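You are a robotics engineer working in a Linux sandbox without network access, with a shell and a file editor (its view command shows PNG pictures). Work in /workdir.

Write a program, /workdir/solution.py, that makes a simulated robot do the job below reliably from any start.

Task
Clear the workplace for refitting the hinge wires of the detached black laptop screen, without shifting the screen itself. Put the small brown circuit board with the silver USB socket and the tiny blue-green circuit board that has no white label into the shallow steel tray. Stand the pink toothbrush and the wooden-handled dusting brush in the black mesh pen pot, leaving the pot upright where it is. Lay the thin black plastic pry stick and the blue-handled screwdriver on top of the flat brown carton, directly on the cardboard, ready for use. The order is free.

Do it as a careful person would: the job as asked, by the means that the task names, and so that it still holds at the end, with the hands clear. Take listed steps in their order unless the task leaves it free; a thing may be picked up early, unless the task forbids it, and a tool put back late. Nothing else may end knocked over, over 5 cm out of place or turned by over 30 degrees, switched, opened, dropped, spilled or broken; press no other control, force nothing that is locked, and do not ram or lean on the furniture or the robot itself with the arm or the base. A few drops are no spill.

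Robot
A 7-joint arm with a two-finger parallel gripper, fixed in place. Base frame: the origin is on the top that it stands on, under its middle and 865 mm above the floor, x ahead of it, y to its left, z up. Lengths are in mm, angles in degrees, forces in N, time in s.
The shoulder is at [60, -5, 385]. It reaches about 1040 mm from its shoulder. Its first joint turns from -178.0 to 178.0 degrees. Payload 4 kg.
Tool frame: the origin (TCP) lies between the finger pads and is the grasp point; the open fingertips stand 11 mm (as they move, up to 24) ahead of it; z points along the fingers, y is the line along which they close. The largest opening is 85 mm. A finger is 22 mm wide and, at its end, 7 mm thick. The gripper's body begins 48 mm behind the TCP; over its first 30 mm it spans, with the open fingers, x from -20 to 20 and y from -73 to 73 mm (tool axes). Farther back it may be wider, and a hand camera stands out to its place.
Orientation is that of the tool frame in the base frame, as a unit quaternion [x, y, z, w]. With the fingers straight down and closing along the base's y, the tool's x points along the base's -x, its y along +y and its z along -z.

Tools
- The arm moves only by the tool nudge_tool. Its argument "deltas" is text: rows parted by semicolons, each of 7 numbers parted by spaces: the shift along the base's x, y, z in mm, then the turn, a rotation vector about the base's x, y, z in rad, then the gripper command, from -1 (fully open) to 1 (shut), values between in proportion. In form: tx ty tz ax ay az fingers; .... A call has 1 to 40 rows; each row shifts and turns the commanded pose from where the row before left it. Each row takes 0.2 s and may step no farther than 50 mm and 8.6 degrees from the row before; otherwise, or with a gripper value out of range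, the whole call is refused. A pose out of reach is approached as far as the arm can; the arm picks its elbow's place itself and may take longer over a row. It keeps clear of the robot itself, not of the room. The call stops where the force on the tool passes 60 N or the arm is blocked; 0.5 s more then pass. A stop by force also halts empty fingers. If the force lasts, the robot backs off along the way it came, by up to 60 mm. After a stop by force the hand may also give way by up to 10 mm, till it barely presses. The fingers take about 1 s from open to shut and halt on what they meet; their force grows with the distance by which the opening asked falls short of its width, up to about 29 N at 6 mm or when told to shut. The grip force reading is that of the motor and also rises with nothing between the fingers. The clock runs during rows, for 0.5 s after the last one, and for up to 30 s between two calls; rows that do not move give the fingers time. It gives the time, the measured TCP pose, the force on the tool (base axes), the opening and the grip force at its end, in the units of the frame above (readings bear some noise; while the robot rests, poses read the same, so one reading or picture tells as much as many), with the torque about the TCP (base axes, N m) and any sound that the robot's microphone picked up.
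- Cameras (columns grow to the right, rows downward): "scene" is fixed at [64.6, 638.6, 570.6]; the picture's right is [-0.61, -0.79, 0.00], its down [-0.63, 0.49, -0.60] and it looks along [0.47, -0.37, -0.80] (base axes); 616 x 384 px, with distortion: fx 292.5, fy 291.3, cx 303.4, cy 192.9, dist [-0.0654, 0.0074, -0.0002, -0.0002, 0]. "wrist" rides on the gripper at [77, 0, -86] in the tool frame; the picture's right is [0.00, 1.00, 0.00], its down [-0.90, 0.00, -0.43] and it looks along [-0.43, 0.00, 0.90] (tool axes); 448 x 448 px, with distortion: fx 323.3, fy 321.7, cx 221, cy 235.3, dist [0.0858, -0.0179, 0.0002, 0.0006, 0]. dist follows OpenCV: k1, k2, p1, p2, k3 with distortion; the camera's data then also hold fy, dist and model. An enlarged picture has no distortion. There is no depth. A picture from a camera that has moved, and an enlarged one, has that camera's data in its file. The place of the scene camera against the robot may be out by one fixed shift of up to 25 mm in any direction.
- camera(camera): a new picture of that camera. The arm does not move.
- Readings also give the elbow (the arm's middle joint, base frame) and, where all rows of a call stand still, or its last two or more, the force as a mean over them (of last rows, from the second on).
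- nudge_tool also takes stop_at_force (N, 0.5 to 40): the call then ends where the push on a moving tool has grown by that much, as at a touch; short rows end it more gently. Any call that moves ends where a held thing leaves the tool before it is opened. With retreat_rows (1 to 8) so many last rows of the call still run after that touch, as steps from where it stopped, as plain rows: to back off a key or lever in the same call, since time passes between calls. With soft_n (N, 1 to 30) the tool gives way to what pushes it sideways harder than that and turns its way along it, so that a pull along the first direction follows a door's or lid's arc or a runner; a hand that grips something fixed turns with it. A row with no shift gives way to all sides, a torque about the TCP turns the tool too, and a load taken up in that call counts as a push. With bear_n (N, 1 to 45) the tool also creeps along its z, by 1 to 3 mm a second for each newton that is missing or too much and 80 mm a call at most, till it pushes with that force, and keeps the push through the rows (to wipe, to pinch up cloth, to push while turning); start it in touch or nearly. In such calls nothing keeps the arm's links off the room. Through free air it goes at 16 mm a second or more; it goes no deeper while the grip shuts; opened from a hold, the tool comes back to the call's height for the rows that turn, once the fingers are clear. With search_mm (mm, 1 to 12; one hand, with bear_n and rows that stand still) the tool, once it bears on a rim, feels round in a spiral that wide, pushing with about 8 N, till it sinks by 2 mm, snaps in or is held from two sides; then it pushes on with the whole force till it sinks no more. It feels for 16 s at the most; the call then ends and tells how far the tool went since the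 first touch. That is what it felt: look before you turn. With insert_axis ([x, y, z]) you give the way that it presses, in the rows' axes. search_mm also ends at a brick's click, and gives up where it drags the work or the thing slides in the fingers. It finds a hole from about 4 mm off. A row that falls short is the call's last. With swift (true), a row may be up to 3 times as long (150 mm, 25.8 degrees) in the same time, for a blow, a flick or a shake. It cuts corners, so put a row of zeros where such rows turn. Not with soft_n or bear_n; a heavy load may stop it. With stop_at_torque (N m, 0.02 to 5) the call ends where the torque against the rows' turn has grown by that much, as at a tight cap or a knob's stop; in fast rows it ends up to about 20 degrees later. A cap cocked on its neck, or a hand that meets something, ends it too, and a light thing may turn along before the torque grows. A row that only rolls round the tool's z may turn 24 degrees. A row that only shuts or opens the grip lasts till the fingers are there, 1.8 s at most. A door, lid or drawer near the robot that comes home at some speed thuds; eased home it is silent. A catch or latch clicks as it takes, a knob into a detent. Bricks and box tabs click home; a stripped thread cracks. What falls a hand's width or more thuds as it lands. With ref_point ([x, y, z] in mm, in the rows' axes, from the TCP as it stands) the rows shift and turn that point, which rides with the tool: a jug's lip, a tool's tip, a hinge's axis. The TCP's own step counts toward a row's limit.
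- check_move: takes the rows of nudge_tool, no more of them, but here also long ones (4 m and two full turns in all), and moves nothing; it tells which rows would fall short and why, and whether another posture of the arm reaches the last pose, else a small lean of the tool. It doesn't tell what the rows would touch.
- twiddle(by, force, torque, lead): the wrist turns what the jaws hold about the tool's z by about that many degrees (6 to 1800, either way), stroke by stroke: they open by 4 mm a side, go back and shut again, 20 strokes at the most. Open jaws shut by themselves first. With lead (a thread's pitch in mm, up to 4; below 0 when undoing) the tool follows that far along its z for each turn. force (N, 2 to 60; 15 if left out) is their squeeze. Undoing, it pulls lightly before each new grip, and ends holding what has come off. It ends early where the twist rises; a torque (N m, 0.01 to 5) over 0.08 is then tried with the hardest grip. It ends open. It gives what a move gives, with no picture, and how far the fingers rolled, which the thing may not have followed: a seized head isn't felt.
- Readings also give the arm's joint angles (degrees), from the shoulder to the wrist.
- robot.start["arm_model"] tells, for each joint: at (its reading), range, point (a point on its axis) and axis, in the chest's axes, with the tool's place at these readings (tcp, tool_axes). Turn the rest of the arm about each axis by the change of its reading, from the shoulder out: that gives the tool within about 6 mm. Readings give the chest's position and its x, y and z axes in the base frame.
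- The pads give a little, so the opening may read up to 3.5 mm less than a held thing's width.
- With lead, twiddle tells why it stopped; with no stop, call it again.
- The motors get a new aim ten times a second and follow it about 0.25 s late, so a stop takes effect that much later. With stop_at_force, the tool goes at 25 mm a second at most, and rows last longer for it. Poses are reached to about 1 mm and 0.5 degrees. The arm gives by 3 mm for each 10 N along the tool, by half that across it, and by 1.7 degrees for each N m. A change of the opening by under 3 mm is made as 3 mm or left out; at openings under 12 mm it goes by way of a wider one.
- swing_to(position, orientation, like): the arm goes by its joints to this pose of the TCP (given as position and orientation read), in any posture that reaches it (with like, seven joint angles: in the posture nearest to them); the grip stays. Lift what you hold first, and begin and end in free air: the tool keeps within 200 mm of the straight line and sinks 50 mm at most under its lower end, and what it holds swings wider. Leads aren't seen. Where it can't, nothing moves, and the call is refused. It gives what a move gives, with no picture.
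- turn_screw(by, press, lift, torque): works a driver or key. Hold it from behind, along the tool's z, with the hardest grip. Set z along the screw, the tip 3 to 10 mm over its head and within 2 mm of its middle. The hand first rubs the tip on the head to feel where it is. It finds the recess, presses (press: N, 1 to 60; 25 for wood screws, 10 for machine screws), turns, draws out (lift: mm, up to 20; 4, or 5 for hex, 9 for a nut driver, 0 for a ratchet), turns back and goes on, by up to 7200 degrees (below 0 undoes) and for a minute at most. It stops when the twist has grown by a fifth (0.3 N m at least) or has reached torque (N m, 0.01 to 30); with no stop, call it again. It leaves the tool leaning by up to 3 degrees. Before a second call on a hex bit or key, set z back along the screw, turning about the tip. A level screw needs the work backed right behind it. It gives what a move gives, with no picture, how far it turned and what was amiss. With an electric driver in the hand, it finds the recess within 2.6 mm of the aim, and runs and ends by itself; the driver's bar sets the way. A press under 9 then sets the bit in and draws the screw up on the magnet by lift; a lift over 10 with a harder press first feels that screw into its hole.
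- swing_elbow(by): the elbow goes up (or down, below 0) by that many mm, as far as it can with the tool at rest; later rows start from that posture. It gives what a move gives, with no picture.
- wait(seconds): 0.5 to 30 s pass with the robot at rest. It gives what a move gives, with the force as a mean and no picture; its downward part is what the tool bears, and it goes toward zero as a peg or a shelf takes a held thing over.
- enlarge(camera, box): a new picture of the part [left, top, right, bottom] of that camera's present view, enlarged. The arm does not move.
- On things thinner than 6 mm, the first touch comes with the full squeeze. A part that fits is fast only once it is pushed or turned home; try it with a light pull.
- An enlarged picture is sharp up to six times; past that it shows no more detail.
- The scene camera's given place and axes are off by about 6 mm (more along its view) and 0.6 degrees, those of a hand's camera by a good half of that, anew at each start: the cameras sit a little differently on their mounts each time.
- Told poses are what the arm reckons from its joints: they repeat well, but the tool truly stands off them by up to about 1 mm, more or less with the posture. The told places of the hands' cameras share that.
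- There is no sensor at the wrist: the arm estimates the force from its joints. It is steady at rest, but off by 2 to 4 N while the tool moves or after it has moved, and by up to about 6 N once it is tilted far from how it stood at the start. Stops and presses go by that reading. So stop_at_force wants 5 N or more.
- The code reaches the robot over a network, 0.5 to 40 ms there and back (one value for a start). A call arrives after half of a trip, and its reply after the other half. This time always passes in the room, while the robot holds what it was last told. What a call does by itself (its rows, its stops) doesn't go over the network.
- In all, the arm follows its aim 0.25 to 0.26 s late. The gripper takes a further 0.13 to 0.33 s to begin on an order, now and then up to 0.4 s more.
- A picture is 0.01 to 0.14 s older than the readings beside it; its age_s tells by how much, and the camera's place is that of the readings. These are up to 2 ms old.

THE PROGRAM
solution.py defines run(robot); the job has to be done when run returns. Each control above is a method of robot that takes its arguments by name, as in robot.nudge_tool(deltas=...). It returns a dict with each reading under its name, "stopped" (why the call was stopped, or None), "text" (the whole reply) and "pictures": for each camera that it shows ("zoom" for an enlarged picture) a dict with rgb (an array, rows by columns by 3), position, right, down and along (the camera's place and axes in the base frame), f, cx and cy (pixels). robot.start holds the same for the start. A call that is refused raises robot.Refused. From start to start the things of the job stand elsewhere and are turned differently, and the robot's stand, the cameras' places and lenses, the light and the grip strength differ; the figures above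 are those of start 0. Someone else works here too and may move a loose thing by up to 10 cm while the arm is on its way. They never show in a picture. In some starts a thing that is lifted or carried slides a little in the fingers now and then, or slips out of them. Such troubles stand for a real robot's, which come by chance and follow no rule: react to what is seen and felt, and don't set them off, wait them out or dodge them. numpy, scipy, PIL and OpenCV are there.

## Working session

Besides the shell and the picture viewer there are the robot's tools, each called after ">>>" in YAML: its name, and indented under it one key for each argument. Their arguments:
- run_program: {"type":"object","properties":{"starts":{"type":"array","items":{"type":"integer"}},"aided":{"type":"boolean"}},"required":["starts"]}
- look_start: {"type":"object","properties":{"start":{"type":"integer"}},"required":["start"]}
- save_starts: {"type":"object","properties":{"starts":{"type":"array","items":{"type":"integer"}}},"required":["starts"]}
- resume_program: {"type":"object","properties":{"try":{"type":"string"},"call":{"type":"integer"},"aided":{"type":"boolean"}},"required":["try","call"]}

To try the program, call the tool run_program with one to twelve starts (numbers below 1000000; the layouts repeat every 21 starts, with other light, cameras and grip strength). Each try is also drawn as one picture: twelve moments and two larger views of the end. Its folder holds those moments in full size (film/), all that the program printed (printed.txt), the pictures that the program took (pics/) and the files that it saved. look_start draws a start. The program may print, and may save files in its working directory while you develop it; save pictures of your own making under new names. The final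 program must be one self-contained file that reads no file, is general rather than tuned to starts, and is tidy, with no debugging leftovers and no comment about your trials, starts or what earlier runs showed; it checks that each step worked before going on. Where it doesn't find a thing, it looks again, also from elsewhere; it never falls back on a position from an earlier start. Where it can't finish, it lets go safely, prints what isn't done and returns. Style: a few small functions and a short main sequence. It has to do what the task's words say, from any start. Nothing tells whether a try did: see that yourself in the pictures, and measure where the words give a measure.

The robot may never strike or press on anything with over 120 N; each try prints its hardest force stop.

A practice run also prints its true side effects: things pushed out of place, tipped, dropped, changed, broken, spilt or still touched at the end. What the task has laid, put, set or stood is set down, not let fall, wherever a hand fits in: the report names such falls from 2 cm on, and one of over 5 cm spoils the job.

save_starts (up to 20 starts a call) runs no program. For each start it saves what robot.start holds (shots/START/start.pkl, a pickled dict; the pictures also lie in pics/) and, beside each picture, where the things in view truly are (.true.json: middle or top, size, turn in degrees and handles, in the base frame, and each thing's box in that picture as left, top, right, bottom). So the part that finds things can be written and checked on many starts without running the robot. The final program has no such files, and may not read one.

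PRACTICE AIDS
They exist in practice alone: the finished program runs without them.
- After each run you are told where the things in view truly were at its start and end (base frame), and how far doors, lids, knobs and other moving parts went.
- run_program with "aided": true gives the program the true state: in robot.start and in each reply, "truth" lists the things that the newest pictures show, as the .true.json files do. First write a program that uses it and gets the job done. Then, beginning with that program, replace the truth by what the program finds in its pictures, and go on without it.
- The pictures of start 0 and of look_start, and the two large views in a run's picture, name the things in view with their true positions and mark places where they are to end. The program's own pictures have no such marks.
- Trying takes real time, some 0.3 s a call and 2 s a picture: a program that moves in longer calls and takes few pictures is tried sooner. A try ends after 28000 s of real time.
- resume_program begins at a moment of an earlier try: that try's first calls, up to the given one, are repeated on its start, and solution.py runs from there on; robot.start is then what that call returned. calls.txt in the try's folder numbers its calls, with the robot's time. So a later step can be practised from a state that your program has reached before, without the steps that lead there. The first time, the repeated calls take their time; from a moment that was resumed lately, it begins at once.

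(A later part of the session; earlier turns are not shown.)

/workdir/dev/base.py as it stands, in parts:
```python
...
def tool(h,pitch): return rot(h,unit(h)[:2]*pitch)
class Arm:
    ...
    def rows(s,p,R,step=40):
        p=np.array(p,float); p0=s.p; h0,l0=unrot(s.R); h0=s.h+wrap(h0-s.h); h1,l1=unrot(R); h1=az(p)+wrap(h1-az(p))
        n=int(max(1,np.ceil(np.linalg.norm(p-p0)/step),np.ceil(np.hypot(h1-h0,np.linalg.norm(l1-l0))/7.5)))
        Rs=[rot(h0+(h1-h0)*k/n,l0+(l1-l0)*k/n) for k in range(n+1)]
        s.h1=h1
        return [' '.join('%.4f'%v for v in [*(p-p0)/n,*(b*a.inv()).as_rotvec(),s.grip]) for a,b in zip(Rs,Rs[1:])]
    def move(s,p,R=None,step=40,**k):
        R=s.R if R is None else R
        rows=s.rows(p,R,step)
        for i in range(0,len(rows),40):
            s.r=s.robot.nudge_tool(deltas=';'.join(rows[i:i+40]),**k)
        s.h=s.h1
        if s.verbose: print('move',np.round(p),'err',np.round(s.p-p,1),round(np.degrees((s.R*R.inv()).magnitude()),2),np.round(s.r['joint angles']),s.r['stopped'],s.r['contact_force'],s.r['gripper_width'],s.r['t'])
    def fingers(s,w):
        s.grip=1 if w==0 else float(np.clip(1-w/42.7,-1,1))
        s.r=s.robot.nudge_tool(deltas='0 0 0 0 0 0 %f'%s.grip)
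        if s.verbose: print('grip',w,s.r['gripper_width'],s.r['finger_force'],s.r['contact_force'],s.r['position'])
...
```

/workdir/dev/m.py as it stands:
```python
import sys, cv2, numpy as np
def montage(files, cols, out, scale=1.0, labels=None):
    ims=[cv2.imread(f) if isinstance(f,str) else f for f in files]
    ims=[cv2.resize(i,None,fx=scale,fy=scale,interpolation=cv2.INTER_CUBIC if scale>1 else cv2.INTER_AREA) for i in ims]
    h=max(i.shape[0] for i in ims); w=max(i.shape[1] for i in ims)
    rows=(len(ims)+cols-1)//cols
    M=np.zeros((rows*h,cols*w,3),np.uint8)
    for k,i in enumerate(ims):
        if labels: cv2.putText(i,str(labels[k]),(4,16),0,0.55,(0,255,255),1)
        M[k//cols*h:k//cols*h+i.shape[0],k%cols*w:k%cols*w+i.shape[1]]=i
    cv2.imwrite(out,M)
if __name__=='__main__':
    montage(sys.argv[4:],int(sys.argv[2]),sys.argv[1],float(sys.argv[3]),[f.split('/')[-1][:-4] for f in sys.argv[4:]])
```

>>> run_program:
  starts: [2,7]
  aided: true

```text
start 2: the program ran to its end; ended at 66 s after 48 calls; force stops 0; side effects: none; picture: runs/010_start2/film.png
truly, at the start (base frame, mm): brown USB socket board middle [802.0, -173.0, -61.0], turned -32.0 degrees; screw tray top [708.0, 302.0, -121.0], turned -178.0 degrees; small green circuit board middle [695.0, 126.0, -69.0], turned -174.0 degrees; steel screw tray middle [708.0, 302.0, -118.0], turned -178.0 degrees; pink toothbrush middle [603.0, -5.0, -63.0], turned 44.0 degrees; pen pot middle [855.0, 413.0, -75.0], turned -45.0 degrees; dusting brush middle [593.0, -81.0, -64.0], turned 37.0 degrees; plastic pry stick middle [798.0, 191.0, -123.0], turned -126.0 degrees; flat carton middle [677.0, -42.0, -98.0], turned -45.0 degrees; small cross screwdriver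 middle [638.0, 380.0, -119.0], turned 58.0 degrees; foam can cap middle [483.0, 49.0, 157.0], turned 39.0 degrees; foam cleaner can middle [483.0, 49.0, 40.0], turned 39.0 degrees; near hinge arm middle [726.0, -332.0, -61.0], turned to 0.0 degrees (shut 0.0, open 120.0); short curled black aerial wire middle [770.0, -290.0, -62.0]; screen panel middle [747.0, -174.0, -66.0], turned -45.0 degrees; long black aerial wire middle [752.0, -342.0, -75.0]
truly, at the end (base frame, mm): brown USB socket board middle [802.0, -173.0, -61.0], turned -32.0 degrees; screw tray top [708.0, 302.0, -121.0], turned -178.0 degrees; small green circuit board middle [695.0, 126.0, -69.0], turned -174.0 degrees; steel screw tray middle [708.0, 302.0, -118.0], turned -178.0 degrees; pink toothbrush middle [869.0, 421.0, -46.0], turned 32.0 degrees; pen pot middle [856.0, 413.0, -75.0], turned -45.0 degrees; dusting brush middle [590.0, -84.0, -64.0], turned 37.0 degrees; plastic pry stick middle [798.0, 191.0, -123.0], turned -126.0 degrees; flat carton middle [677.0, -42.0, -98.0], turned -45.0 degrees; small cross screwdriver middle [638.0, 380.0, -119.0], turned 58.0 degrees; spare solid state drive middle [813.0, 361.0, -124.0], turned -42.0 degrees; spare memory module middle [771.0, 389.0, -124.0], turned -45.0 degrees; insulating tape middle [926.0, 346.0, -115.0], turned -45.0 degrees; wireless card middle [728.0, 417.0, -124.0], turned -39.0 degrees; small star screwdriver middle [774.0, 255.0, -119.0], turned 43.0 degrees; magnifying glass middle [969.0, 559.0, -116.0], turned -37.0 degrees
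truly, parts that move: near hinge arm turns from 0 (shut) to 120 (open) degrees: 0 at the start, 0 to 0 on the way, 0 at the end; curved tweezers leg turns from 0 (shut) to 3 (open) degrees: -0 at the start, -0 to -0 on the way, -0 at the end; straight tweezers leg turns from 0 (shut) to 3 (open) degrees: -0 at the start, -0 to -0 on the way, -0 at the end
 37.0, 1, [-73.0, -56.0])
move [873. 423.   4.] err [-0.6  0.5 -0.3] 0.14 [ 37. 100.  28.  43.  -9. -34. -22.] None [0.9, -0.5, 0.7] 0.0 25.2
([590.0, -84.0, -64.0], 37.0, 1, [-73.0, -56.0])
grip 45 45.1 0.0 [0.8, -0.6, 0.7] [872.6, 423.1, 3.9]
([590.0, -84.0, -64.0], 37.0, 1, [-73.0, -56.0])
move [821. 396.  19.] err [-0.  -0.1  0.7] 0.25 [ 41.  93.  27.  64.  -8. -48. -24.] None [1.4, 1.2, 0.9] 45.1 28.4
([590.0, -84.0, -64.0], 37.0, 1, [-73.0, -56.0]) ([855.0, 413.0, -75.0], -45.0, 2, [-125.0, -24.0])
move [821. 396. 200.] err [ 0.1 -0.6 -0.8] 0.57 [ 42.  70.  28.  80.   5. -43. -30.] None [-0.3, 0.7, 1.6] 45.1 30.1
move [826. 398. 189.] err [-0.2  0.8  1.2] 0.5 [ 26.  80. -23.   8.  23.  66.  -2.] None [0.1, -0.2, 0.4] 45.1 32.9
move [826. 399. 190.] err [ 0.1  0.  -0.5] 0.11 [ 26.  80. -23.   9.  23.  65.  -2.] None [0.4, 0.0, 0.4] 45.1 33.7
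([590.0, -84.0, -64.0], 37.0, 1, [-73.0, -56.0]) ([855.0, 413.0, -75.0], -45.0, 2, [-125.0, -24.0])
pink toothbrush 12.9 38.9
([603.0, -4.0, 182.0], 44.0, 3, [173.0, 191.0])
move [844. 407. 200.] err [ 0.5 -0.5 -0.8] 0.25 [ 28.  71.   1.  73.   1. -42.  -2.] None [0.8, -0.3, 0.6] 11.5 51.6
move [844. 407. 118.] err [-1.   0.7 -0.2] 0.36 [ 28.  81.   1.  67.   0. -46.  -2.] None [1.2, 0.8, 1.9] 11.5 52.9
move [844. 407.  18.] err [-0.2 -0.5  0.1] 0.3 [ 28.  94.   2.  55.  -0. -48.  -1.] None [-0.3, 2.0, 0.4] 11.5 54.9
([853.0, 412.0, -26.0], 29.0, 79, [-114.0, 61.0])
move [844. 407.  -5.] err [ 3.2  2.  15.7] 1.13 [ 28.  96.   2.  52.   1. -47.  -2.] stopped in row 10: the force on the tool changed by as much as was asked; the commanded pose now lies on the row's line, as far along as the tool got [-0.2, 0.8, 1.6] 11.5 57.4
([856.0, 414.0, -33.0], 30.0, 77, [-120.0, 54.0])
grip 35 35.1 0.2 [-0.6, 0.7, 1.1] [847.0, 409.0, 10.7]
([869.0, 421.0, -46.0], 32.0, 54, [-121.0, 30.0])
move [795. 382.  23.] err [-0.4 -0.1  0.2] 0.1 [ 28.  90.   1.  70.   0. -59.  -1.] None [2.6, 0.6, 0.3] 35.1 60.2
([869.0, 421.0, -46.0], 32.0, 54, [-121.0, 30.0]) ([856.0, 413.0, -75.0], -45.0, 2, [-125.0, -24.0])
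move [795. 382. 200.] err [-0.1 -0.1  0. ] 0.1 [ 27.  67.   0.  87.   1. -52.  -1.] None [0.9, 1.1, 0.5] 35.1 61.9
move [826. 398. 189.] err [-0.3 -0.6 -0. ] 0.32 [27. 82.  0.  3.  0. 69.  0.] None [1.6, 0.7, -0.1] 35.1 65.2
move [826. 397. 189.] err [ 0.  -0.1 -0.4] 0.0 [27. 82.  0.  4.  0. 69.  0.] None [1.7, 0.8, -0.4] 35.1 66.0
([869.0, 421.0, -46.0], 32.0, 54, [-121.0, 30.0]) ([856.0, 413.0, -75.0], -45.0, 2, [-125.0, -24.0])

start 7: the program ran to its end; ended at 65 s after 48 calls; force stops 0; side effects: none; picture: runs/010_start7/film.png
truly, at the start (base frame, mm): brown USB socket board middle [558.0, -270.0, -61.0], turned 140.0 degrees; screw tray top [531.0, 340.0, -121.0], turned -8.0 degrees; small green circuit board middle [686.0, 5.0, -69.0], turned -41.0 degrees; steel screw tray middle [531.0, 340.0, -118.0], turned -8.0 degrees; pink toothbrush middle [497.0, -40.0, -63.0], turned 44.0 degrees; pen pot middle [749.0, 377.0, -75.0], turned -45.0 degrees; dusting brush middle [487.0, -117.0, -64.0], turned 37.0 degrees; plastic pry stick middle [710.0, 174.0, -123.0], turned 46.0 degrees; flat carton middle [571.0, -78.0, -98.0], turned -45.0 degrees; small cross screwdriver middle [684.0, 196.0, -119.0], turned 49.0 degrees; foam can cap middle [377.0, 13.0, 157.0], turned 39.0 degrees; near hinge arm middle [620.0, -368.0, -61.0], turned to 0.0 degrees (shut 0.0, open 120.0); screen panel middle [641.0, -210.0, -66.0], turned -45.0 degrees; foam cleaner can middle [377.0, 13.0, 40.0], turned 39.0 degrees; detached screen housing middle [642.0, -210.0, -66.0], turned -45.0 degrees; short curled black aerial wire middle [664.0, -325.0, -62.0]
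truly, at the end (base frame, mm): brown USB socket board middle [558.0, -270.0, -61.0], turned 140.0 degrees; screw tray top [531.0, 340.0, -121.0], turned -8.0 degrees; small green circuit board middle [686.0, 5.0, -69.0], turned -41.0 degrees; steel screw tray middle [531.0, 340.0, -118.0], turned -8.0 degrees; pink toothbrush middle [746.0, 373.0, -36.0], turned 29.0 degrees; pen pot middle [747.0, 376.0, -75.0], turned -46.0 degrees; dusting brush middle [770.0, 388.0, -33.0], turned 24.0 degrees; plastic pry stick middle [710.0, 174.0, -123.0], turned 46.0 degrees; flat carton middle [571.0, -78.0, -98.0], turned -45.0 degrees; small cross screwdriver middle [684.0, 196.0, -119.0], turned 49.0 degrees; spare solid state drive middle [705.0, 324.0, -124.0], turned -42.0 degrees; spare memory module middle [665.0, 354.0, -124.0], turned -45.0 degrees; insulating tape middle [820.0, 311.0, -115.0], turned -45.0 degrees; wireless card middle [622.0, 382.0, -124.0], turned -39.0 degrees; small star screwdriver middle [668.0, 219.0, -119.0], turned 43.0 degrees; magnifying glass middle [863.0, 523.0, -116.0], turned -37.0 degrees
truly, parts that move: near hinge arm turns from 0 (shut) to 120 (open) degrees: 0 at the start, 0 to 0 on the way, 0 at the end; curved tweezers leg turns from 0 (shut) to 3 (open) degrees: -0 at the start, -0 to -0 on the way, -0 at the end; straight tweezers leg turns from 0 (shut) to 3 (open) degrees: -0 at the start, -0 to -0 on the way, -0 at the end
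changed by as much as was asked; the commanded pose now lies on the row's line, as far along as the tool got [2.8, 2.2, -0.4] 46.5 25.6
([773.0, 389.0, -23.0], 27.0, 76, [-121.0, 75.0])
grip 70 70.5 0.0 [1.6, 1.9, -1.0] [769.5, 387.5, 27.4]
([770.0, 387.0, -36.0], 27.0, 55, [-122.0, 50.0])
move [719. 359.  43.] err [0.4 0.3 0.5] 0.21 [ 24.  84.  -6.  90.   2. -69.   6.] None [1.7, 2.6, -3.1] 70.5 28.9
([770.0, 387.0, -36.0], 27.0, 55, [-122.0, 50.0]) ([750.0, 377.0, -75.0], -45.0, 2, [-125.0, -24.0])
move [719. 360. 200.] err [-0.1  0.2 -0.6] 0.28 [ 24.  62.  -7. 103.   0. -60.   7.] None [2.2, 2.5, -1.2] 70.5 30.2
move [721. 361. 189.] err [-0.1  0.2 -0.7] 0.22 [30. 55.  4. 64. -7. 35.  5.] None [0.7, 0.4, 0.3] 70.5 32.5
move [720. 362. 188.] err [ 0.2  0.1 -0.1] 0.11 [30. 55.  4. 64. -7. 35.  5.] None [0.6, 0.3, 0.3] 70.5 33.2
([770.0, 387.0, -36.0], 27.0, 55, [-122.0, 50.0]) ([750.0, 377.0, -75.0], -45.0, 2, [-125.0, -24.0])
pink toothbrush 12.3 36.0
([497.0, -41.0, 182.0], 45.0, 1, [174.0, 190.0])
move [738. 371. 200.] err [ 0.4 -0.1 -0.9] 0.31 [  5.  74. -38.  98.   2. -61.  36.] None [2.2, 2.3, -1.7] 12.3 50.7
move [738. 371. 118.] err [-0.4  0.   0.5] 0.21 [  6.  84. -35.  92.   9. -64.  34.] None [2.0, 2.1, -0.9] 12.3 51.8
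move [738. 371.  18.] err [ 0.   0.1 -1.1] 0.55 [  8.  96. -32.  81.  16. -65.  31.] None [1.9, 1.6, -0.9] 12.3 53.8
([745.0, 374.0, -23.0], 31.0, 70, [-108.0, 62.0])
move [738. 371.  -5.] err [ 1.3 -0.1  8.3] 0.31 [  8.  98. -32.  79.  16. -65.  31.] stopped in row 11: the force on the tool changed by as much as was asked; the commanded pose now lies on the row's line, as far along as the tool got [1.9, 1.8, 0.3] 12.3 56.5
([745.0, 373.0, -36.0], 30.0, 68, [-120.0, 48.0])
grip 35 35.1 0.1 [2.7, 1.4, -0.2] [738.1, 371.0, 3.6]
([745.0, 373.0, -36.0], 30.0, 67, [-120.0, 48.0])
move [687. 343.  16.] err [-0.3 -0.4  0.6] 0.3 [  5.  96. -31.  92.  16. -75.  32.] None [3.2, 2.2, -2.6] 35.1 59.9
([746.0, 373.0, -36.0], 29.0, 67, [-120.0, 48.0]) ([747.0, 376.0, -75.0], -46.0, 2, [-125.0, -24.0])
move [686. 342. 200.] err [ 0.7 -0.3  0. ] 0.38 [  2.  73. -39. 109.   3. -70.  38.] None [2.4, 2.0, -1.5] 35.1 61.4
move [721. 361. 189.] err [ 0.4  0.3 -0. ] 0.33 [ 43.  58.  33.  65. -43.  41.  27.] None [1.3, 2.2, -0.2] 35.1 64.2
move [721. 362. 189.] err [-0.1  0.2  0.2] 0.0 [ 43.  58.  33.  66. -44.  41.  27.] None [1.2, 1.8, 0.0] 35.1 65.0
([746.0, 373.0, -36.0], 29.0, 67, [-120.0, 48.0]) ([747.0, 376.0, -75.0], -46.0, 2, [-125.0, -24.0])
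```

```bash
cd /workdir; head -8 runs/010_start2/printed.txt | cut -c1-170; echo; head -9 runs/010_start7/printed.txt | cut -c1-170;  python3 dev/m.py dev/o1.png 5 0.8 $(ls runs/010_start7/pics/*zoom.png) $(ls runs/010_start2/pics/*zoom.png | sed -n '1p;8p')
```

```text
dusting brush 23.3 38.7
([590.0, -84.0, -64.0], 37.0, 1, [-73.0, -56.0])
move [873. 423. 200.] err [-0.9 -0.3  1. ] 0.24 [ 39.  74.  26.  65.   5. -33. -30.] None [2.2, -1.3, 0.6] 0.0 19.1
move [873. 423. 127.] err [ 0.6  0.  -0.9] 0.25 [ 39.  83.  26.  59.  -0. -35. -27.] None [0.5, 0.8, 1.3] 0.0 20.1
move [873. 423.  27.] err [-0.2 -0.1 -0.3] 0.37 [ 37.  96.  27.  47.  -7. -35. -24.] None [0.2, 0.6, 0.8] 0.0 22.3
([590.0, -84.0, -64.0], 37.0, 1, [-73.0, -56.0])
move [873. 423.   4.] err [-0.6  0.5 -0.3] 0.14 [ 37. 100.  28.  43.  -9. -34. -22.] None [0.9, -0.5, 0.7] 0.0 25.2
([590.0, -84.0, -64.0], 37.0, 1, [-73.0, -56.0])

dusting brush 46.5 34.1
([487.0, -117.0, 186.0], 37.0, 1, [178.0, 193.0])
move [770. 389. 200.] err [ 1.2 -0.1 -0.5] 0.29 [ 24.  65.  -7.  91.   0. -50.   6.] None [2.2, 1.4, -2.2] 46.5 20.0
move [770. 389. 140.] err [-0.   0.4 -0.5] 0.41 [ 24.  72.  -6.  87.   1. -54.   6.] None [0.8, 2.2, -0.6] 46.5 21.1
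move [770. 389.  40.] err [-0.1 -0.5  0.5] 0.4 [ 25.  85.  -6.  78.   3. -58.   5.] None [1.9, 2.6, -2.8] 46.5 23.1
([773.0, 388.0, -10.0], 28.0, 76, [-108.0, 88.0])
move [770. 389.  17.] err [ 0.4 -0.4 10.7] 0.27 [ 25.  87.  -6.  76.   3. -58.   5.] stopped in row 10: the force on the tool changed by as much as was asked; the command
([773.0, 389.0, -23.0], 27.0, 76, [-121.0, 75.0])
grip 70 70.5 0.0 [1.6, 1.9, -1.0] [769.5, 387.5, 27.4]
```

View /workdir/dev/o1.png

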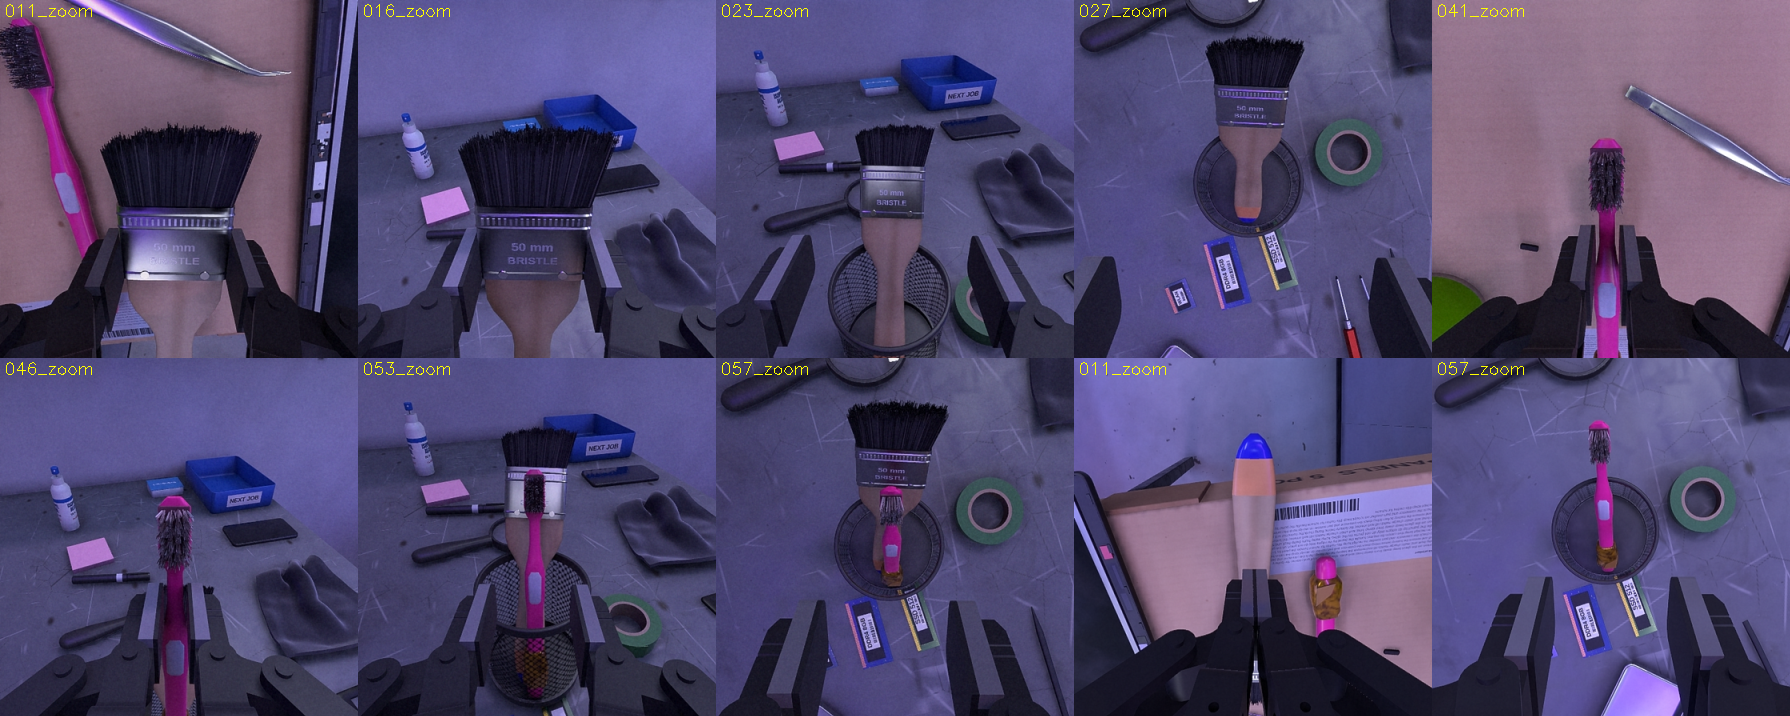

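```bash
cd /workdir
python3 - <<'E'
import pickle,numpy as np
from scipy.spatial.transform import Rotation as Rot
for s in range(0,40,4):
    d=pickle.load(open(f'shots/{s}/start.pkl','rb')); w=d['pictures']['wrist']; R=Rot.from_quat(d['orientation'])
    print(s,R.inv().apply(w['position']-d['position']).round(1),R.inv().apply(w['along']).round(3),R.inv().apply(w['right']).round(3),w['f'],w['cx'],w['cy'],d['pictures']['scene']['position'])
E
cat dev/base.py > solution.py; cat >> solution.py <<'E'
import cv2
def run(robot):
    a=Arm(robot); S=robot.start['pictures']['scene']; print(S['position'],S['along'],S['right'])
    a.move([*a.p[:2],300]); a.verbose=True
    c=S['position']; d=S['along'].copy(); d[2]=0; d/=np.linalg.norm(d)
    p=c+d*420; p[2]=20
    hv=np.degrees(np.arctan2(d[1],d[0]))
    for k,(h,w) in enumerate([(hv+90,85),(hv,85),(hv,25)]):
        R=tool(h,0); a.move([p[0],p[1],250],R); a.move(p,R); a.fingers(w)
        z=robot.enlarge(camera='scene',box=[130,0,490,360])['pictures']['zoom']; im=z['rgb'][:,:,::-1].copy()
        im=cv2.resize(im,None,fx=1.5,fy=1.5); im=cv2.convertScaleAbs(im,alpha=1.6)
        def px(q):
            v=a.p+R.apply(q)-z['position']; return (int(1.5*(z['cx']+z['f']*v@z['right']/(v@z['along']))),int(1.5*(z['cy']+z['f']*v@z['down']/(v@z['along']))))
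        e=np.array([1,0,0]) if k==0 else np.array([0,1,0])
        for t in range(-100,101,50): cv2.line(im,px(e*t+[0,0,24]),px(e*t+[0,0,-300]),(0,255,0),1)
        for t in range(0,-301,-50): cv2.line(im,px(e*-100+[0,0,t]),px(e*100+[0,0,t]),(0,255,255),1)
        cv2.imwrite('hand%d.png'%k,im)
    a.move([p[0],p[1],250],tool(30,0))
    q=np.array([c[0],c[1],c[2]-150]); a.move(q+[60,-170,0],tool(50,0))
    print(robot.check_move(deltas=';'.join(a.rows(q+[0,30,0],tool(50,0))))['text'])
    a.move(q+[0,30,0],tool(50,0),step=10,stop_at_force=12)
E
```

```text
0 [ 76.5   0.6 -85.5] [-0.431  0.002  0.902] [-0.     1.    -0.003] 323.3 221.0 235.3 [ 64.6 638.6 570.6]
4 [ 76.8   0.1 -85.5] [-0.431 -0.     0.902] [0. 1. 0.] 323.3 221.0 235.3 [405.1 477.2 415.2]
8 [ 76.7   0.7 -85.6] [-0.429 -0.001  0.903] [-0.001  1.     0.   ] 323.3 221.0 235.3 [414.4 628.1 419.1]
12 [ 76.6  -0.6 -85.8] [-0.428  0.001  0.904] [ 0.001  1.    -0.001] 323.3 221.0 235.3 [224.7 636.5 568. ]
16 [ 77.2  -0.3 -85.5] [-0.431 -0.002  0.902] [-0.003  1.     0.001] 323.3 221.0 235.3 [395.3 484.5 569. ]
20 [ 77.7  -0.3 -85.3] [-0.43   0.001  0.903] [ 0.001  1.    -0.   ] 323.3 221.0 235.3 [ 70.3 494.  572.9]
24 [ 76.5   0.4 -85.6] [-0.431  0.001  0.902] [0.002 1.    0.   ] 323.3 221.0 235.3 [225.  625.8 416.9]
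28 [ 76.1   0.5 -85.5] [-0.431 -0.001  0.902] [-0.001  1.     0.   ] 323.3 221.0 235.3 [397.8 624.5 418.1]
32 [ 77.4  -0.1 -85.5] [-0.43  -0.     0.903] [-0.001  1.    -0.   ] 323.3 221.0 235.3 [417.1 485.4 574.2]
36 [ 76.3  -0.2 -85.4] [-0.429 -0.002  0.903] [0.    1.    0.002] 323.3 221.0 235.3 [405.2 625.5 417.2]
```

>>> run_program:
  starts: [7]
  aided: true

```text
start 7: the program ran to its end; ended at 37 s after 17 calls; force stops 0; side effects: none; picture: runs/011_start7/film.png
truly, at the start (base frame, mm): brown USB socket board middle [558.0, -270.0, -61.0], turned 140.0 degrees; screw tray top [531.0, 340.0, -121.0], turned -8.0 degrees; small green circuit board middle [686.0, 5.0, -69.0], turned -41.0 degrees; steel screw tray middle [531.0, 340.0, -118.0], turned -8.0 degrees; pink toothbrush middle [497.0, -40.0, -63.0], turned 44.0 degrees; pen pot middle [749.0, 377.0, -75.0], turned -45.0 degrees; dusting brush middle [487.0, -117.0, -64.0], turned 37.0 degrees; plastic pry stick middle [710.0, 174.0, -123.0], turned 46.0 degrees; flat carton middle [571.0, -78.0, -98.0], turned -45.0 degrees; small cross screwdriver middle [684.0, 196.0, -119.0], turned 49.0 degrees; foam can cap middle [377.0, 13.0, 157.0], turned 39.0 degrees; near hinge arm middle [620.0, -368.0, -61.0], turned to 0.0 degrees (shut 0.0, open 120.0); screen panel middle [641.0, -210.0, -66.0], turned -45.0 degrees; foam cleaner can middle [377.0, 13.0, 40.0], turned 39.0 degrees; detached screen housing middle [642.0, -210.0, -66.0], turned -45.0 degrees; short curled black aerial wire middle [664.0, -325.0, -62.0]
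truly, at the end (base frame, mm): brown USB socket board middle [558.0, -270.0, -61.0], turned 140.0 degrees; screw tray top [531.0, 340.0, -121.0], turned -8.0 degrees; small green circuit board middle [686.0, 5.0, -69.0], turned -41.0 degrees; steel screw tray middle [531.0, 340.0, -118.0], turned -8.0 degrees; pink toothbrush middle [497.0, -40.0, -63.0], turned 44.0 degrees; pen pot middle [749.0, 377.0, -75.0], turned -45.0 degrees; dusting brush middle [487.0, -117.0, -64.0], turned 37.0 degrees; plastic pry stick middle [710.0, 174.0, -123.0], turned 46.0 degrees; flat carton middle [571.0, -78.0, -98.0], turned -45.0 degrees; small cross screwdriver middle [684.0, 196.0, -119.0], turned 49.0 degrees
truly, parts that move: near hinge arm turns from 0 (shut) to 120 (open) degrees: 0 at the start, 0 to 0 on the way, 0 at the end; straight tweezers leg turns from 0 (shut) to 3 (open) degrees: -0 at the start, -0 to -0 on the way, -0 at the end; curved tweezers leg turns from 0 (shut) to 3 (open) degrees: -0 at the start, -0 to -0 on the way, -0 at the end
[415.2 482.9 414.6] [ 0.4924 -0.5535 -0.6717] [-0.7472 -0.6646  0.    ]
move [694. 169. 250.] err [ 0.3 -0.3 -1. ] 0.46 [  5.  59. -31.  45.  27.  81.  15.] None [-0.3, -0.2, -0.7] 85.2 7.7
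move [694. 169.  20.] err [-0.3  0.7 -0.3] 0.56 [  5.  76. -27.  52.  31.  59.  11.] None [0.3, 0.3, -1.0] 85.2 9.5
grip 85 85.2 0.1 [0.6, 0.3, -0.6] [694.3, 169.6, 20.1]
move [694. 169. 250.] err [-0.8  1.   0.5] 0.37 [ 11.  56. -12.  45.  11.  79. -68.] None [1.2, -0.7, -0.8] 85.2 13.3
move [694. 169.  20.] err [ 0.5 -1.3 -0.2] 0.27 [ 10.  73. -11.  53.  13.  55. -69.] None [0.2, 0.3, 0.3] 85.2 15.1
grip 85 85.2 0.1 [0.2, 0.3, 0.6] [694.8, 167.9, 20.1]
move [694. 169. 250.] err [-1.1  0.3 -0.2] 0.27 [ 11.  56. -11.  45.   9.  79. -67.] None [0.4, -1.2, 0.4] 85.2 17.7
move [694. 169.  20.] err [ 0.9  0.2 -0.2] 0.27 [ 11.  73. -10.  53.  12.  55. -69.] None [-0.7, 0.7, 0.6] 85.2 19.6
grip 25 25.2 0.1 [-0.6, 0.8, 0.9] [695.2, 169.2, 19.6]
move [694. 169. 250.] err [-0.6  1.   0.2] 0.16 [  6.  58. -28.  45.  24.  81.   5.] None [0.3, 0.0, 0.3] 25.2 24.3
move [475. 313. 265.] err [ 1.3 -1.4 -1. ] 0.17 [ 16.  41. -36.  82.  25.  65.  -6.] None [-0.8, 1.0, 1.0] 25.2 26.9
every row is in reach
move [415. 513. 265.] err [-1.1  2.   0.7] 0.26 [ 43.  54. -32.  54.  26.  78. -19.] None [-0.2, -0.2, 0.0] 25.2 36.6
```

```bash
cd /workdir; R=$(ls -d runs/* | tail -1); python3 dev/m.py dev/o1.png 3 0.9 $R/hand*.png
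```

```text
(no output)
```

View /workdir/dev/o1.png

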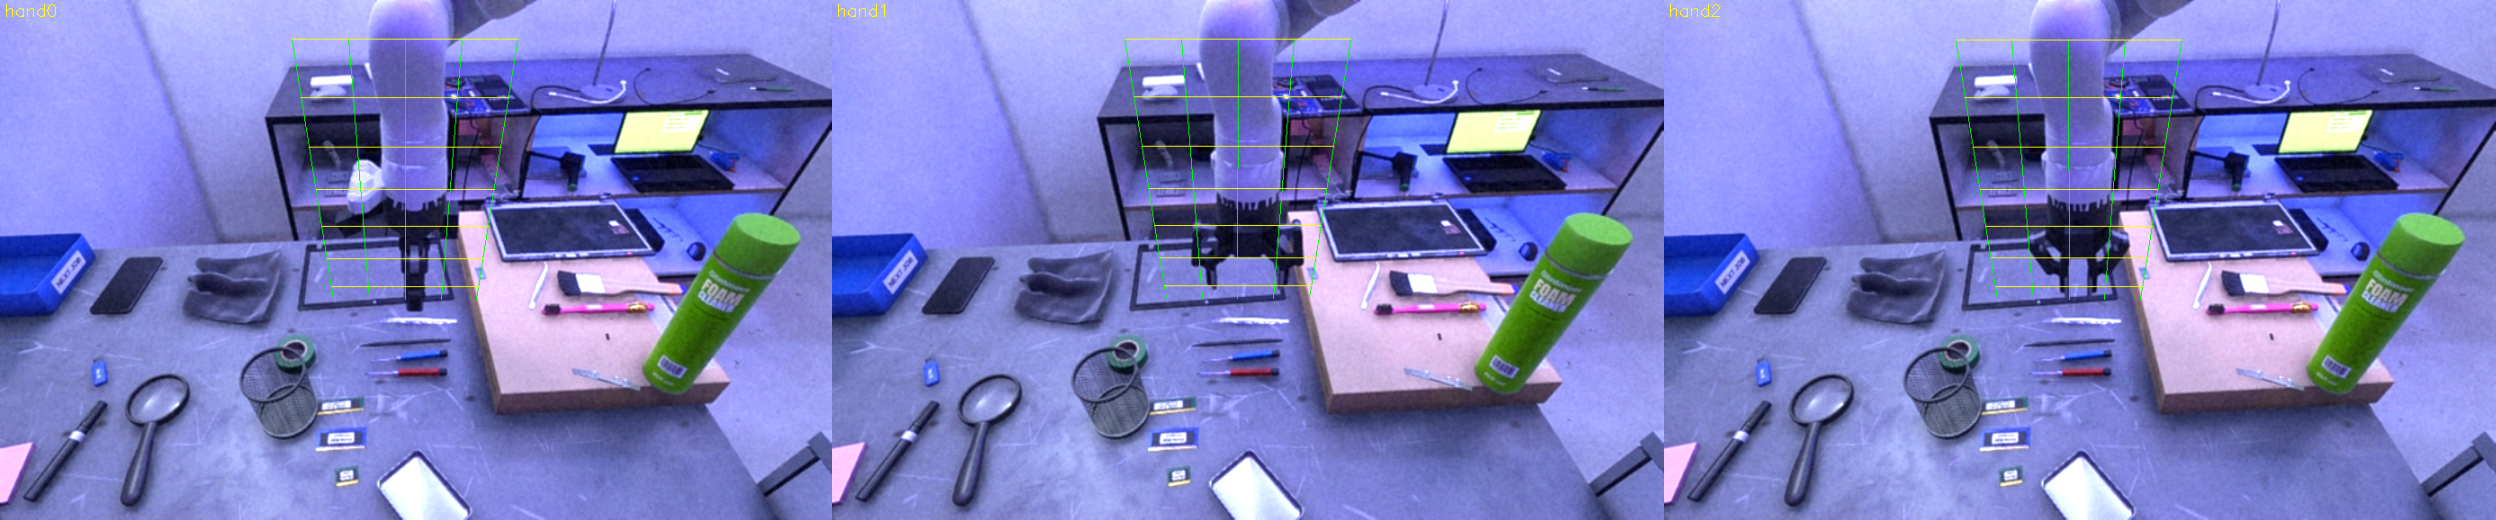

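```bash
cd /workdir
cat > dev/aided_main.py <<'E'
import itertools, pickle
from collections import namedtuple
import cv2
import numpy as np
from scipy.spatial.transform import Rotation

DESK, CARTON, SCREEN, TRAY = -125.0, -70.0, -64.0, -121.0
SHOULDER = np.array([60.0, -5.0, 385.0])
CAMERA = np.array([77.0, 0.0, -86.0])
Spot = namedtuple("Spot", "xy yaw z score")
Kind = namedtuple("Kind", "name size grips width opening squeeze pitch bite")
Held = namedtuple("Held", "kind grip pitch roll")
K = dict(
 usb=Kind('brown USB socket board',(32,28,7),[(9,-7,t) for t in (0,180,90,270)],13.5,30,0,12,5),
 teal=Kind('small green circuit board',(30,14,3),[(0,0,0),(0,0,180)],12.9,24,11,12,1),
 brush=Kind('dusting brush',(199,51,13),[(48,0,0)],46.5,66,0,0,13),
 tooth=Kind('pink toothbrush',(175,20,15),[(36,0,0)],12.3,30,0,0,13),
 pry=Kind('plastic pry stick',(150,6,5),[(x,0,t) for x in (0,-20,20,-40,35) for t in (0,180)],6,20,0,6,5),
 driver=Kind('small cross screwdriver',(125,11,11),[(x,0,t) for x in (-18,-32,-5) for t in (0,180)],10.5,25,0,6,10))
class Trouble(Exception): pass
def wrap(a): return (a+180)%360-180
def unit(a): return np.stack([np.cos(np.radians(a)),np.sin(np.radians(a))],-1)
def azimuth(p): return np.degrees(np.arctan2(p[...,1]-SHOULDER[1],p[...,0]-SHOULDER[0]))
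def turned(v,a): 
    v=np.asarray(v,float); return v[...,:1]*unit(a)+v[...,1:2]*unit(a+90)
def rotation(pose): return Rotation.from_euler("ZYX",np.asarray(pose)[...,3:]*[1,-1,1]+[0,0,180],degrees=True)
def fingertip(w): return float(np.interp(w,[0,20,30,42,55,70,85],[24,23.9,23.3,22,19.9,17,12]))
def pose_with(point, where, heading, pitch, roll=0):
    pose=np.array([0,0,0,heading,pitch,roll],float)
    pose[:3]=where-rotation(pose).apply(point)
    pose[3]=azimuth(pose)+wrap(heading-azimuth(pose))
    return pose
def raised(pose,dz): return pose+[0,0,dz,0,0,0]
def line(a,b,step=40):
    d=b-a; n=int(max(1,np.ceil(np.linalg.norm(d[:3])/step),np.ceil(np.abs(d[3:]).sum()/8)))
    return np.linspace(a,b,n+1)
def box_distance(xy,spot,half):
    q=np.abs(turned(xy-spot.xy,-spot.yaw))-half
    return np.linalg.norm(np.maximum(q,0),axis=-1)+np.minimum(q.max(-1),0)

class Arm:
    def __init__(s,robot):
        s.robot,s.grip,s.held=robot,-1.0,None
        s.pose=np.array([*robot.start['position'],0,0,0],float); s.pose[3]=azimuth(s.pose)+robot.start['joint angles'][6]
        s.read(robot.start,s.pose[3]); s.posts={}; s.carton=None
    def read(s,reply,heading):
        h,p,r=Rotation.from_quat(reply['orientation']).as_euler('ZYX',degrees=True)
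        s.pose=np.array([*reply['position'],heading+wrap(h-heading),-p,wrap(r-180)]); s.width=reply['gripper_width']; s.reply=reply
    def move(s,*poses,step=40,**stop):
        path=np.vstack([s.pose]+[line(a,b,step)[1:] for a,b in zip((s.pose,)+poses,poses)])
        while len(path)>1:
            part,path=path[:41],path[40:]
            R=rotation(part); rows=np.c_[np.diff(part[:,:3],axis=0),(R[1:]*R[:-1].inv()).as_rotvec(),np.full(len(part)-1,s.grip)]
            s.read(s.robot.nudge_tool(deltas=';'.join(' '.join('%.4f'%v for v in r) for r in rows),**stop),part[-1,3])
            log(s,'move',part[-1])
            if s.held and s.width<s.held.kind.width*0.8-1.5+(2.5 if s.held.kind.squeeze else 0): raise Trouble('slipped')
            if s.reply['stopped'] and stop: return True
            if np.abs(s.pose-part[-1]).max()>8: raise Trouble('short %s'%s.reply['stopped'])
    def fingers(s,w):
        s.grip=float(np.clip(1-w/42.7,-1,1)); s.read(s.robot.nudge_tool(deltas='0 0 0 0 0 0 %.4f'%s.grip),s.pose[3]); log(s,'grip',s.pose)
    def balls(s,w,load):
        b=[(0,y*(w/2+10),0,12) for y in (-1,1)]+[(0,y*max(42,w/2+8),-48,25) for y in (-1,1)]+[(55,y*28,-160,28) for y in (-1,1)]
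        b+=[(0,0,z,45) for z in range(-110,-340,-45)]+[(80,0,-95,28)]
        if load: b+=[(*q,s.held.kind.size[1]/3) for q in in_hand(s.held,np.linspace(-.5,.5,7)*s.held.kind.size[0])]
        return np.array(b,float)
    def margins(s,poses,w,load=False):
        poses=np.atleast_2d(poses); b=s.balls(w,load); R=rotation(poses).as_matrix()
        q=poses[:,None,:3]+np.einsum('nij,kj->nki',R,b[:,:3]); xy,z=q[...,:2],q[...,2]
        flat=z-DESK
        if s.carton: flat=np.minimum(flat,np.hypot(np.maximum(box_distance(xy,s.carton,(220,160)),0),np.maximum(z-CARTON,0)))
        gap=flat+8
        for c,r,top in s.posts.values(): gap=np.minimum(gap,np.hypot(np.maximum(np.linalg.norm(xy-c,axis=-1)-r,0),np.maximum(z-top,0)))
        reach=np.linalg.norm(poses[:,:3]-309.5*R[:,:,2]-SHOULDER,axis=1)
        return np.min([(gap-b[:,3]).min(1),740-reach,reach-270,170-np.abs(poses[:,3]-azimuth(poses))],axis=0)
    def choose(s,poses,costs,w,rise=0):
        poses=np.array(poses); m=np.minimum(s.margins(poses,w),s.margins(raised(poses,rise),w))
        k=np.argmin(np.array(costs)+np.maximum(18-m,0)**2)
        if m[k]<6: raise Trouble('out of reach %.0f'%m[k])
        return k
    def travel(s,goal):
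        routes=[]; side=np.r_[turned(unit(azimuth((goal+s.pose)/2)),0),0,0,0,0]
        for z in (-15,30,80,130,180,230,280,330):
            a,b=(raised(p,max(z-p[2],0)) for p in (s.pose,goal))
            for out in (0,100):
                route=[a,(a+b)/2+out*side,b,goal] if out else [a,b,goal]
                path=np.vstack([line(p,q,20) for p,q in zip([s.pose]+route,route)])
                m=s.margins(path,s.width,bool(s.held)); routes.append((m.min()-min(m[0],m[-1],22),route))
        best=max(r[0] for r in routes)
        route=next(r for m,r in routes if m>=min(best,0)-2)
        print('   travel margin %.0f z %.0f'%(best,route[0][2]))
        s.move(*route)
    def picture(s,tag,box=(0,0,448,448)):
        r=s.robot.enlarge(camera='wrist',box=list(box)); p=dict(r['pictures']['zoom'])
        p.update(pose=s.pose.copy(),width=s.width,tag=tag,truth=r.get('truth'),held=s.held and s.held.kind.name); s.T.update({t['name']:t for t in r['truth']})
        p['rgb']=cv2.imencode('.png',p['rgb'])[1]; PICS.append(p); return p
PICS=[]
def log(s,what,goal):
    T={t['name']:t for t in s.reply['truth']}; r=s.reply; extra=''
    for n,t in T.items():
        o=s.T.get(n)
        if o and 'yaw' in t and 'centre' in t and (not s.held or n!=s.held.kind.name) and np.linalg.norm(np.subtract(t['centre'],o['centre']))>3.5: extra+=' MOVED %s %s->%s yaw %s->%s tilt %s'%(n,o['centre'],t['centre'],o['yaw'],t['yaw'],t['tilt'])
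    s.T.update(T)
    if s.held:
        t=T[s.held.kind.name]; extra+=' rel %s yaw %.0f tilt %s'%(rotation(s.pose).inv().apply(t['centre']-s.pose[:3]).round(0),wrap(t['yaw']-s.pose[3]),t['tilt'])
    print(what,r['t'],s.pose.round(0).astype(int).tolist(),'e%.1f'%np.abs(s.pose-goal).max(),'w',s.width,r['finger_force'],'q',[int(q) for q in r['joint angles']],(r['stopped'] or '')[:48],extra)
def grip_pose(held,spot,w):
    x,y,turn=held.grip; h=spot.yaw+turn; sg=np.sign(held.pitch)
    off=min(11,held.kind.bite/2/max(np.tan(np.radians(abs(held.pitch))),1e-3))
    xy=spot.xy+turned([x,y],spot.yaw)-sg*off*unit(h)
    return pose_with([-11*sg,0,fingertip(w)],[*xy,spot.z+(w/2+7)*abs(np.sin(np.radians(held.roll)))],h,held.pitch,held.roll)
def in_hand(held,xs):
    pose=grip_pose(held,Spot(np.zeros(2),0,0,0),held.kind.width)
    return rotation(pose).inv().apply([[x,0,held.kind.size[2]/2] for x in xs]-pose[:3])
def see(arm,name,tag):
    arm.picture(tag+':'+name); t=arm.T[name]
    z=t['foot_top_z'][0]; z=min((DESK,CARTON,SCREEN,TRAY),key=lambda v:abs(v-z))
    if name=='dusting brush' or name=='pink toothbrush': z=CARTON if z>-90 else DESK
    return Spot(np.array(t['centre'][:2]),t['yaw'],z,1)
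def look_at(arm,xy,z,dist):
    a=azimuth(xy); opts=[(d,h,p) for d in (dist,dist+60,dist+130) for h in (0,-40,40) for p in np.arange(5.5,56,5)]
    poses=[pose_with(CAMERA+d*np.array([-.43,0,.9]),[*xy,z],a+h,p) for d,h,p in opts]
    arm.travel(poses[arm.choose(poses,[(d-dist)/4+abs(h)/4+abs(p-25.5) for d,h,p in opts],arm.width)])
def locate(arm,name,dist=260):
    t=arm.T[name]; look_at(arm,np.array(t['centre'][:2]),t['centre'][2],dist); return see(arm,name,'look')
def plan_grip(arm,kind,spot,attempt):
    opts=[Held(kind,g,p,r) for g in kind.grips for p in range(-24,43,6) if kind.bite>2 or abs(p)>8 for r in ((0,) if kind.bite<5 else (0,-8,8,-16,16))]
    poses=[grip_pose(o,spot,kind.opening) for o in opts]
    costs=[abs(o.pitch-kind.pitch)*(1 if o.pitch>=0 else .7)+abs(o.roll)*5+abs(p[3]-azimuth(p))/15+np.hypot(*np.subtract(o.grip,kind.grips[0])[:2])/4 for o,p in zip(opts,poses)]
    k=arm.choose(poses,costs,kind.opening,35); return opts[k],poses[k]
def pick(arm,kind,attempt):
    spot=locate(arm,kind.name,200 if kind.size[0]<50 else 280); arm.fingers(kind.opening)
    for _ in range(5):
        held,pose=plan_grip(arm,kind,spot,attempt); print('  grip',held[1:])
        arm.travel(raised(pose,35)); new=see(arm,kind.name,'hover')
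        if np.linalg.norm(new.xy-spot.xy)<3:
            arm.move(raised(pose,14)); new=see(arm,kind.name,'low')
            if np.linalg.norm(new.xy-spot.xy)<3: break
            arm.move(raised(pose,35))
        spot=new
    arm.move(raised(pose,-5),step=3,stop_at_force=5); print('  touch %.1f'%(arm.pose[2]-pose[2]))
    if not kind.squeeze: arm.move(raised(arm.pose,0.7+fingertip(kind.width)-fingertip(kind.opening)))
    see(arm,kind.name,'touch'); arm.fingers(kind.squeeze)
    if abs(arm.width-kind.width)>(0.6 if kind.squeeze else 3): raise Trouble('missed')
    arm.held=held; arm.move(raised(pose,15),step=5); arm.move(raised(pose,40),step=15); arm.picture('held:'+kind.name)
def lay(arm,spots,dest):
    held=arm.held; w=held.kind.width+9
    opts=[(held._replace(pitch=held.pitch+d),s,c+abs(d)*4) for s,c in spots for d in (0,6,-6,12,-12)]
    poses=[grip_pose(o,s,w) for o,s,c in opts]
    pose=poses[arm.choose(poses,[c+abs(p[3]-azimuth(p))/15 for (o,s,c),p in zip(opts,poses)],w,50)]
    arm.travel(raised(pose,75)); see(arm,dest,'carry'); arm.move(raised(pose,25)); see(arm,dest,'carrylow')
    arm.move(raised(pose,10)); arm.move(raised(pose,-5),step=3,stop_at_force=5); print('  touch %.1f'%(arm.pose[2]-pose[2]))
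    arm.move(raised(arm.pose,0.7)); arm.held=None; arm.fingers(w); arm.move(raised(arm.pose,50),step=20)
def stand(arm,pot,second):
    held=arm.held; foot=in_hand(held,[-held.kind.size[0]/2])[0]; h=azimuth(pot.xy)
    def at(u,v,z,lean): return pose_with(foot,[*(pot.xy+turned([u,v],h)),z],h,held.pitch+90-lean)
    arm.travel(at(-10,0,-5,10)); arm.picture('overpot:'+held.kind.name); r=arm.robot.camera(camera='scene')
    if second: arm.move(at(-12,6,-55,10),at(-10,21,-75,10),at(-10,21,-108,12),step=12); end=at(-10,21,-130,12)
    else: arm.move(at(-10,0,-50,10),at(-16,0,-108,22),step=12); end=at(-16,0,-130,22)
    arm.move(end,step=3,stop_at_force=6); print('  touch %.1f'%(arm.pose[2]-end[2]-7))
    arm.held=None; arm.fingers(held.kind.opening); back=arm.pose.copy(); back[:3]-=rotation(back).apply([-20,0,70]); arm.move(back,step=15); arm.picture('stood:'+held.kind.name)
    arm.move(raised(back,60)); arm.posts['top']=(pot.xy+turned([55,0],h),40,60)
def run(robot):
    try: job(robot)
    finally: pickle.dump(PICS,open('pics.pkl','wb'))
def job(robot):
    arm=Arm(robot); arm.T={t['name']:t for t in robot.start['truth']}
    arm.move(raised(arm.pose,max(0,300-arm.pose[2])))
    sweep=[-30,-3,24,51,78]
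    for a in sweep if azimuth(arm.pose)<24 else sweep[::-1]:
        arm.move(pose_with(CAMERA,[*(SHOULDER[:2]+590*unit(a)),530],a,25.5)); arm.picture('survey')
    t=arm.T['flat carton']; arm.carton=Spot(np.array(t['centre'][:2]),t['yaw'],CARTON,1)
    arm.posts['can']=(np.array(arm.T['foam cleaner can']['centre'][:2]),30,175); arm.posts['pot']=(np.array(arm.T['pen pot']['centre'][:2]),42,-24)
    locate(arm,'foam can cap',260)
    look_at(arm,arm.carton.xy+turned([-80,90],arm.carton.yaw),CARTON,260); arm.picture('calib0'); arm.fingers(0); arm.picture('calib1'); arm.fingers(85)
    for key in K:
        kind=K[key]
        for attempt in range(3):
            print('=====',key,attempt)
            try:
                arm.fingers(85)
                if key in ('usb','teal'):
                    locate(arm,'steel screw tray'); pick(arm,kind,attempt); t=arm.T['steel screw tray']; c=np.array(t['centre'][:2])+unit(t['yaw'])*(-20 if key=='usb' else 22)
                    lay(arm,[(Spot(c,t['yaw']+d,TRAY,1),0 if d%90==0 else 10) for d in range(0,360,30)],'steel screw tray'); arm.fingers(85); locate(arm,'steel screw tray')
                elif key in ('brush','tooth'):
                    pot=locate(arm,'pen pot',330); pick(arm,kind,attempt); stand(arm,pot,key=='tooth'); arm.fingers(85); locate(arm,'pen pot',330)
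                else:
                    locate(arm,'flat carton',420); pick(arm,kind,attempt); c=arm.carton
                    lay(arm,[(Spot(c.xy+turned([-95,125] if key=='pry' else [-110,85],c.yaw),c.yaw+d,CARTON,1),0) for d in (0,180)],'flat carton'); arm.fingers(85); locate(arm,kind.name)
                break
            except Trouble as e:
                print('TROUBLE',key,e); arm.held=None; arm.fingers(kind.opening); arm.move(raised(arm.pose,60)); arm.robot.wait(seconds=1); arm.picture('after'); t=arm.T[kind.name]; print('  now',t)
E
cp dev/aided_main.py solution.py; python3 - <<'E'
import cv2,numpy as np,json
im=cv2.imread('runs/004_start7/pics/037_zoom.png'); c=json.load(open('runs/004_start7/pics/037_zoom.json'))
for u,v,z in [(165,152,-57),(235,167,-57),(220,239,-57),(150,225,-57),(293,196,-63),(262,346,-63),(122,316,-63)]:
    d=np.array(c['along'])+np.array(c['right'])*(u-c['cx'])/c['f']+np.array(c['down'])*(v-c['cy'])/c['f']; p=c['position']+d*(z-c['position'][2])/d[2]
    a=np.radians(140); q=p[:2]-[558,-270]; print(np.round([q@[np.cos(a),np.sin(a)],q@[-np.sin(a),np.cos(a)]],1))
E
```

```text
[-12.5 -12.6]
[-12.5   1.1]
[1.6 1.2]
[  1.8 -12.5]
[-9.7 13.7]
[20.7 13.9]
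[ 20.7 -14.5]
```

```bash
cd /workdir; sed -i 's/\[(9,-7,t) for t/[(-9.3,-5.5,t) for t/' dev/aided_main.py; cp dev/aided_main.py solution.py
```

```text
(no output)
```

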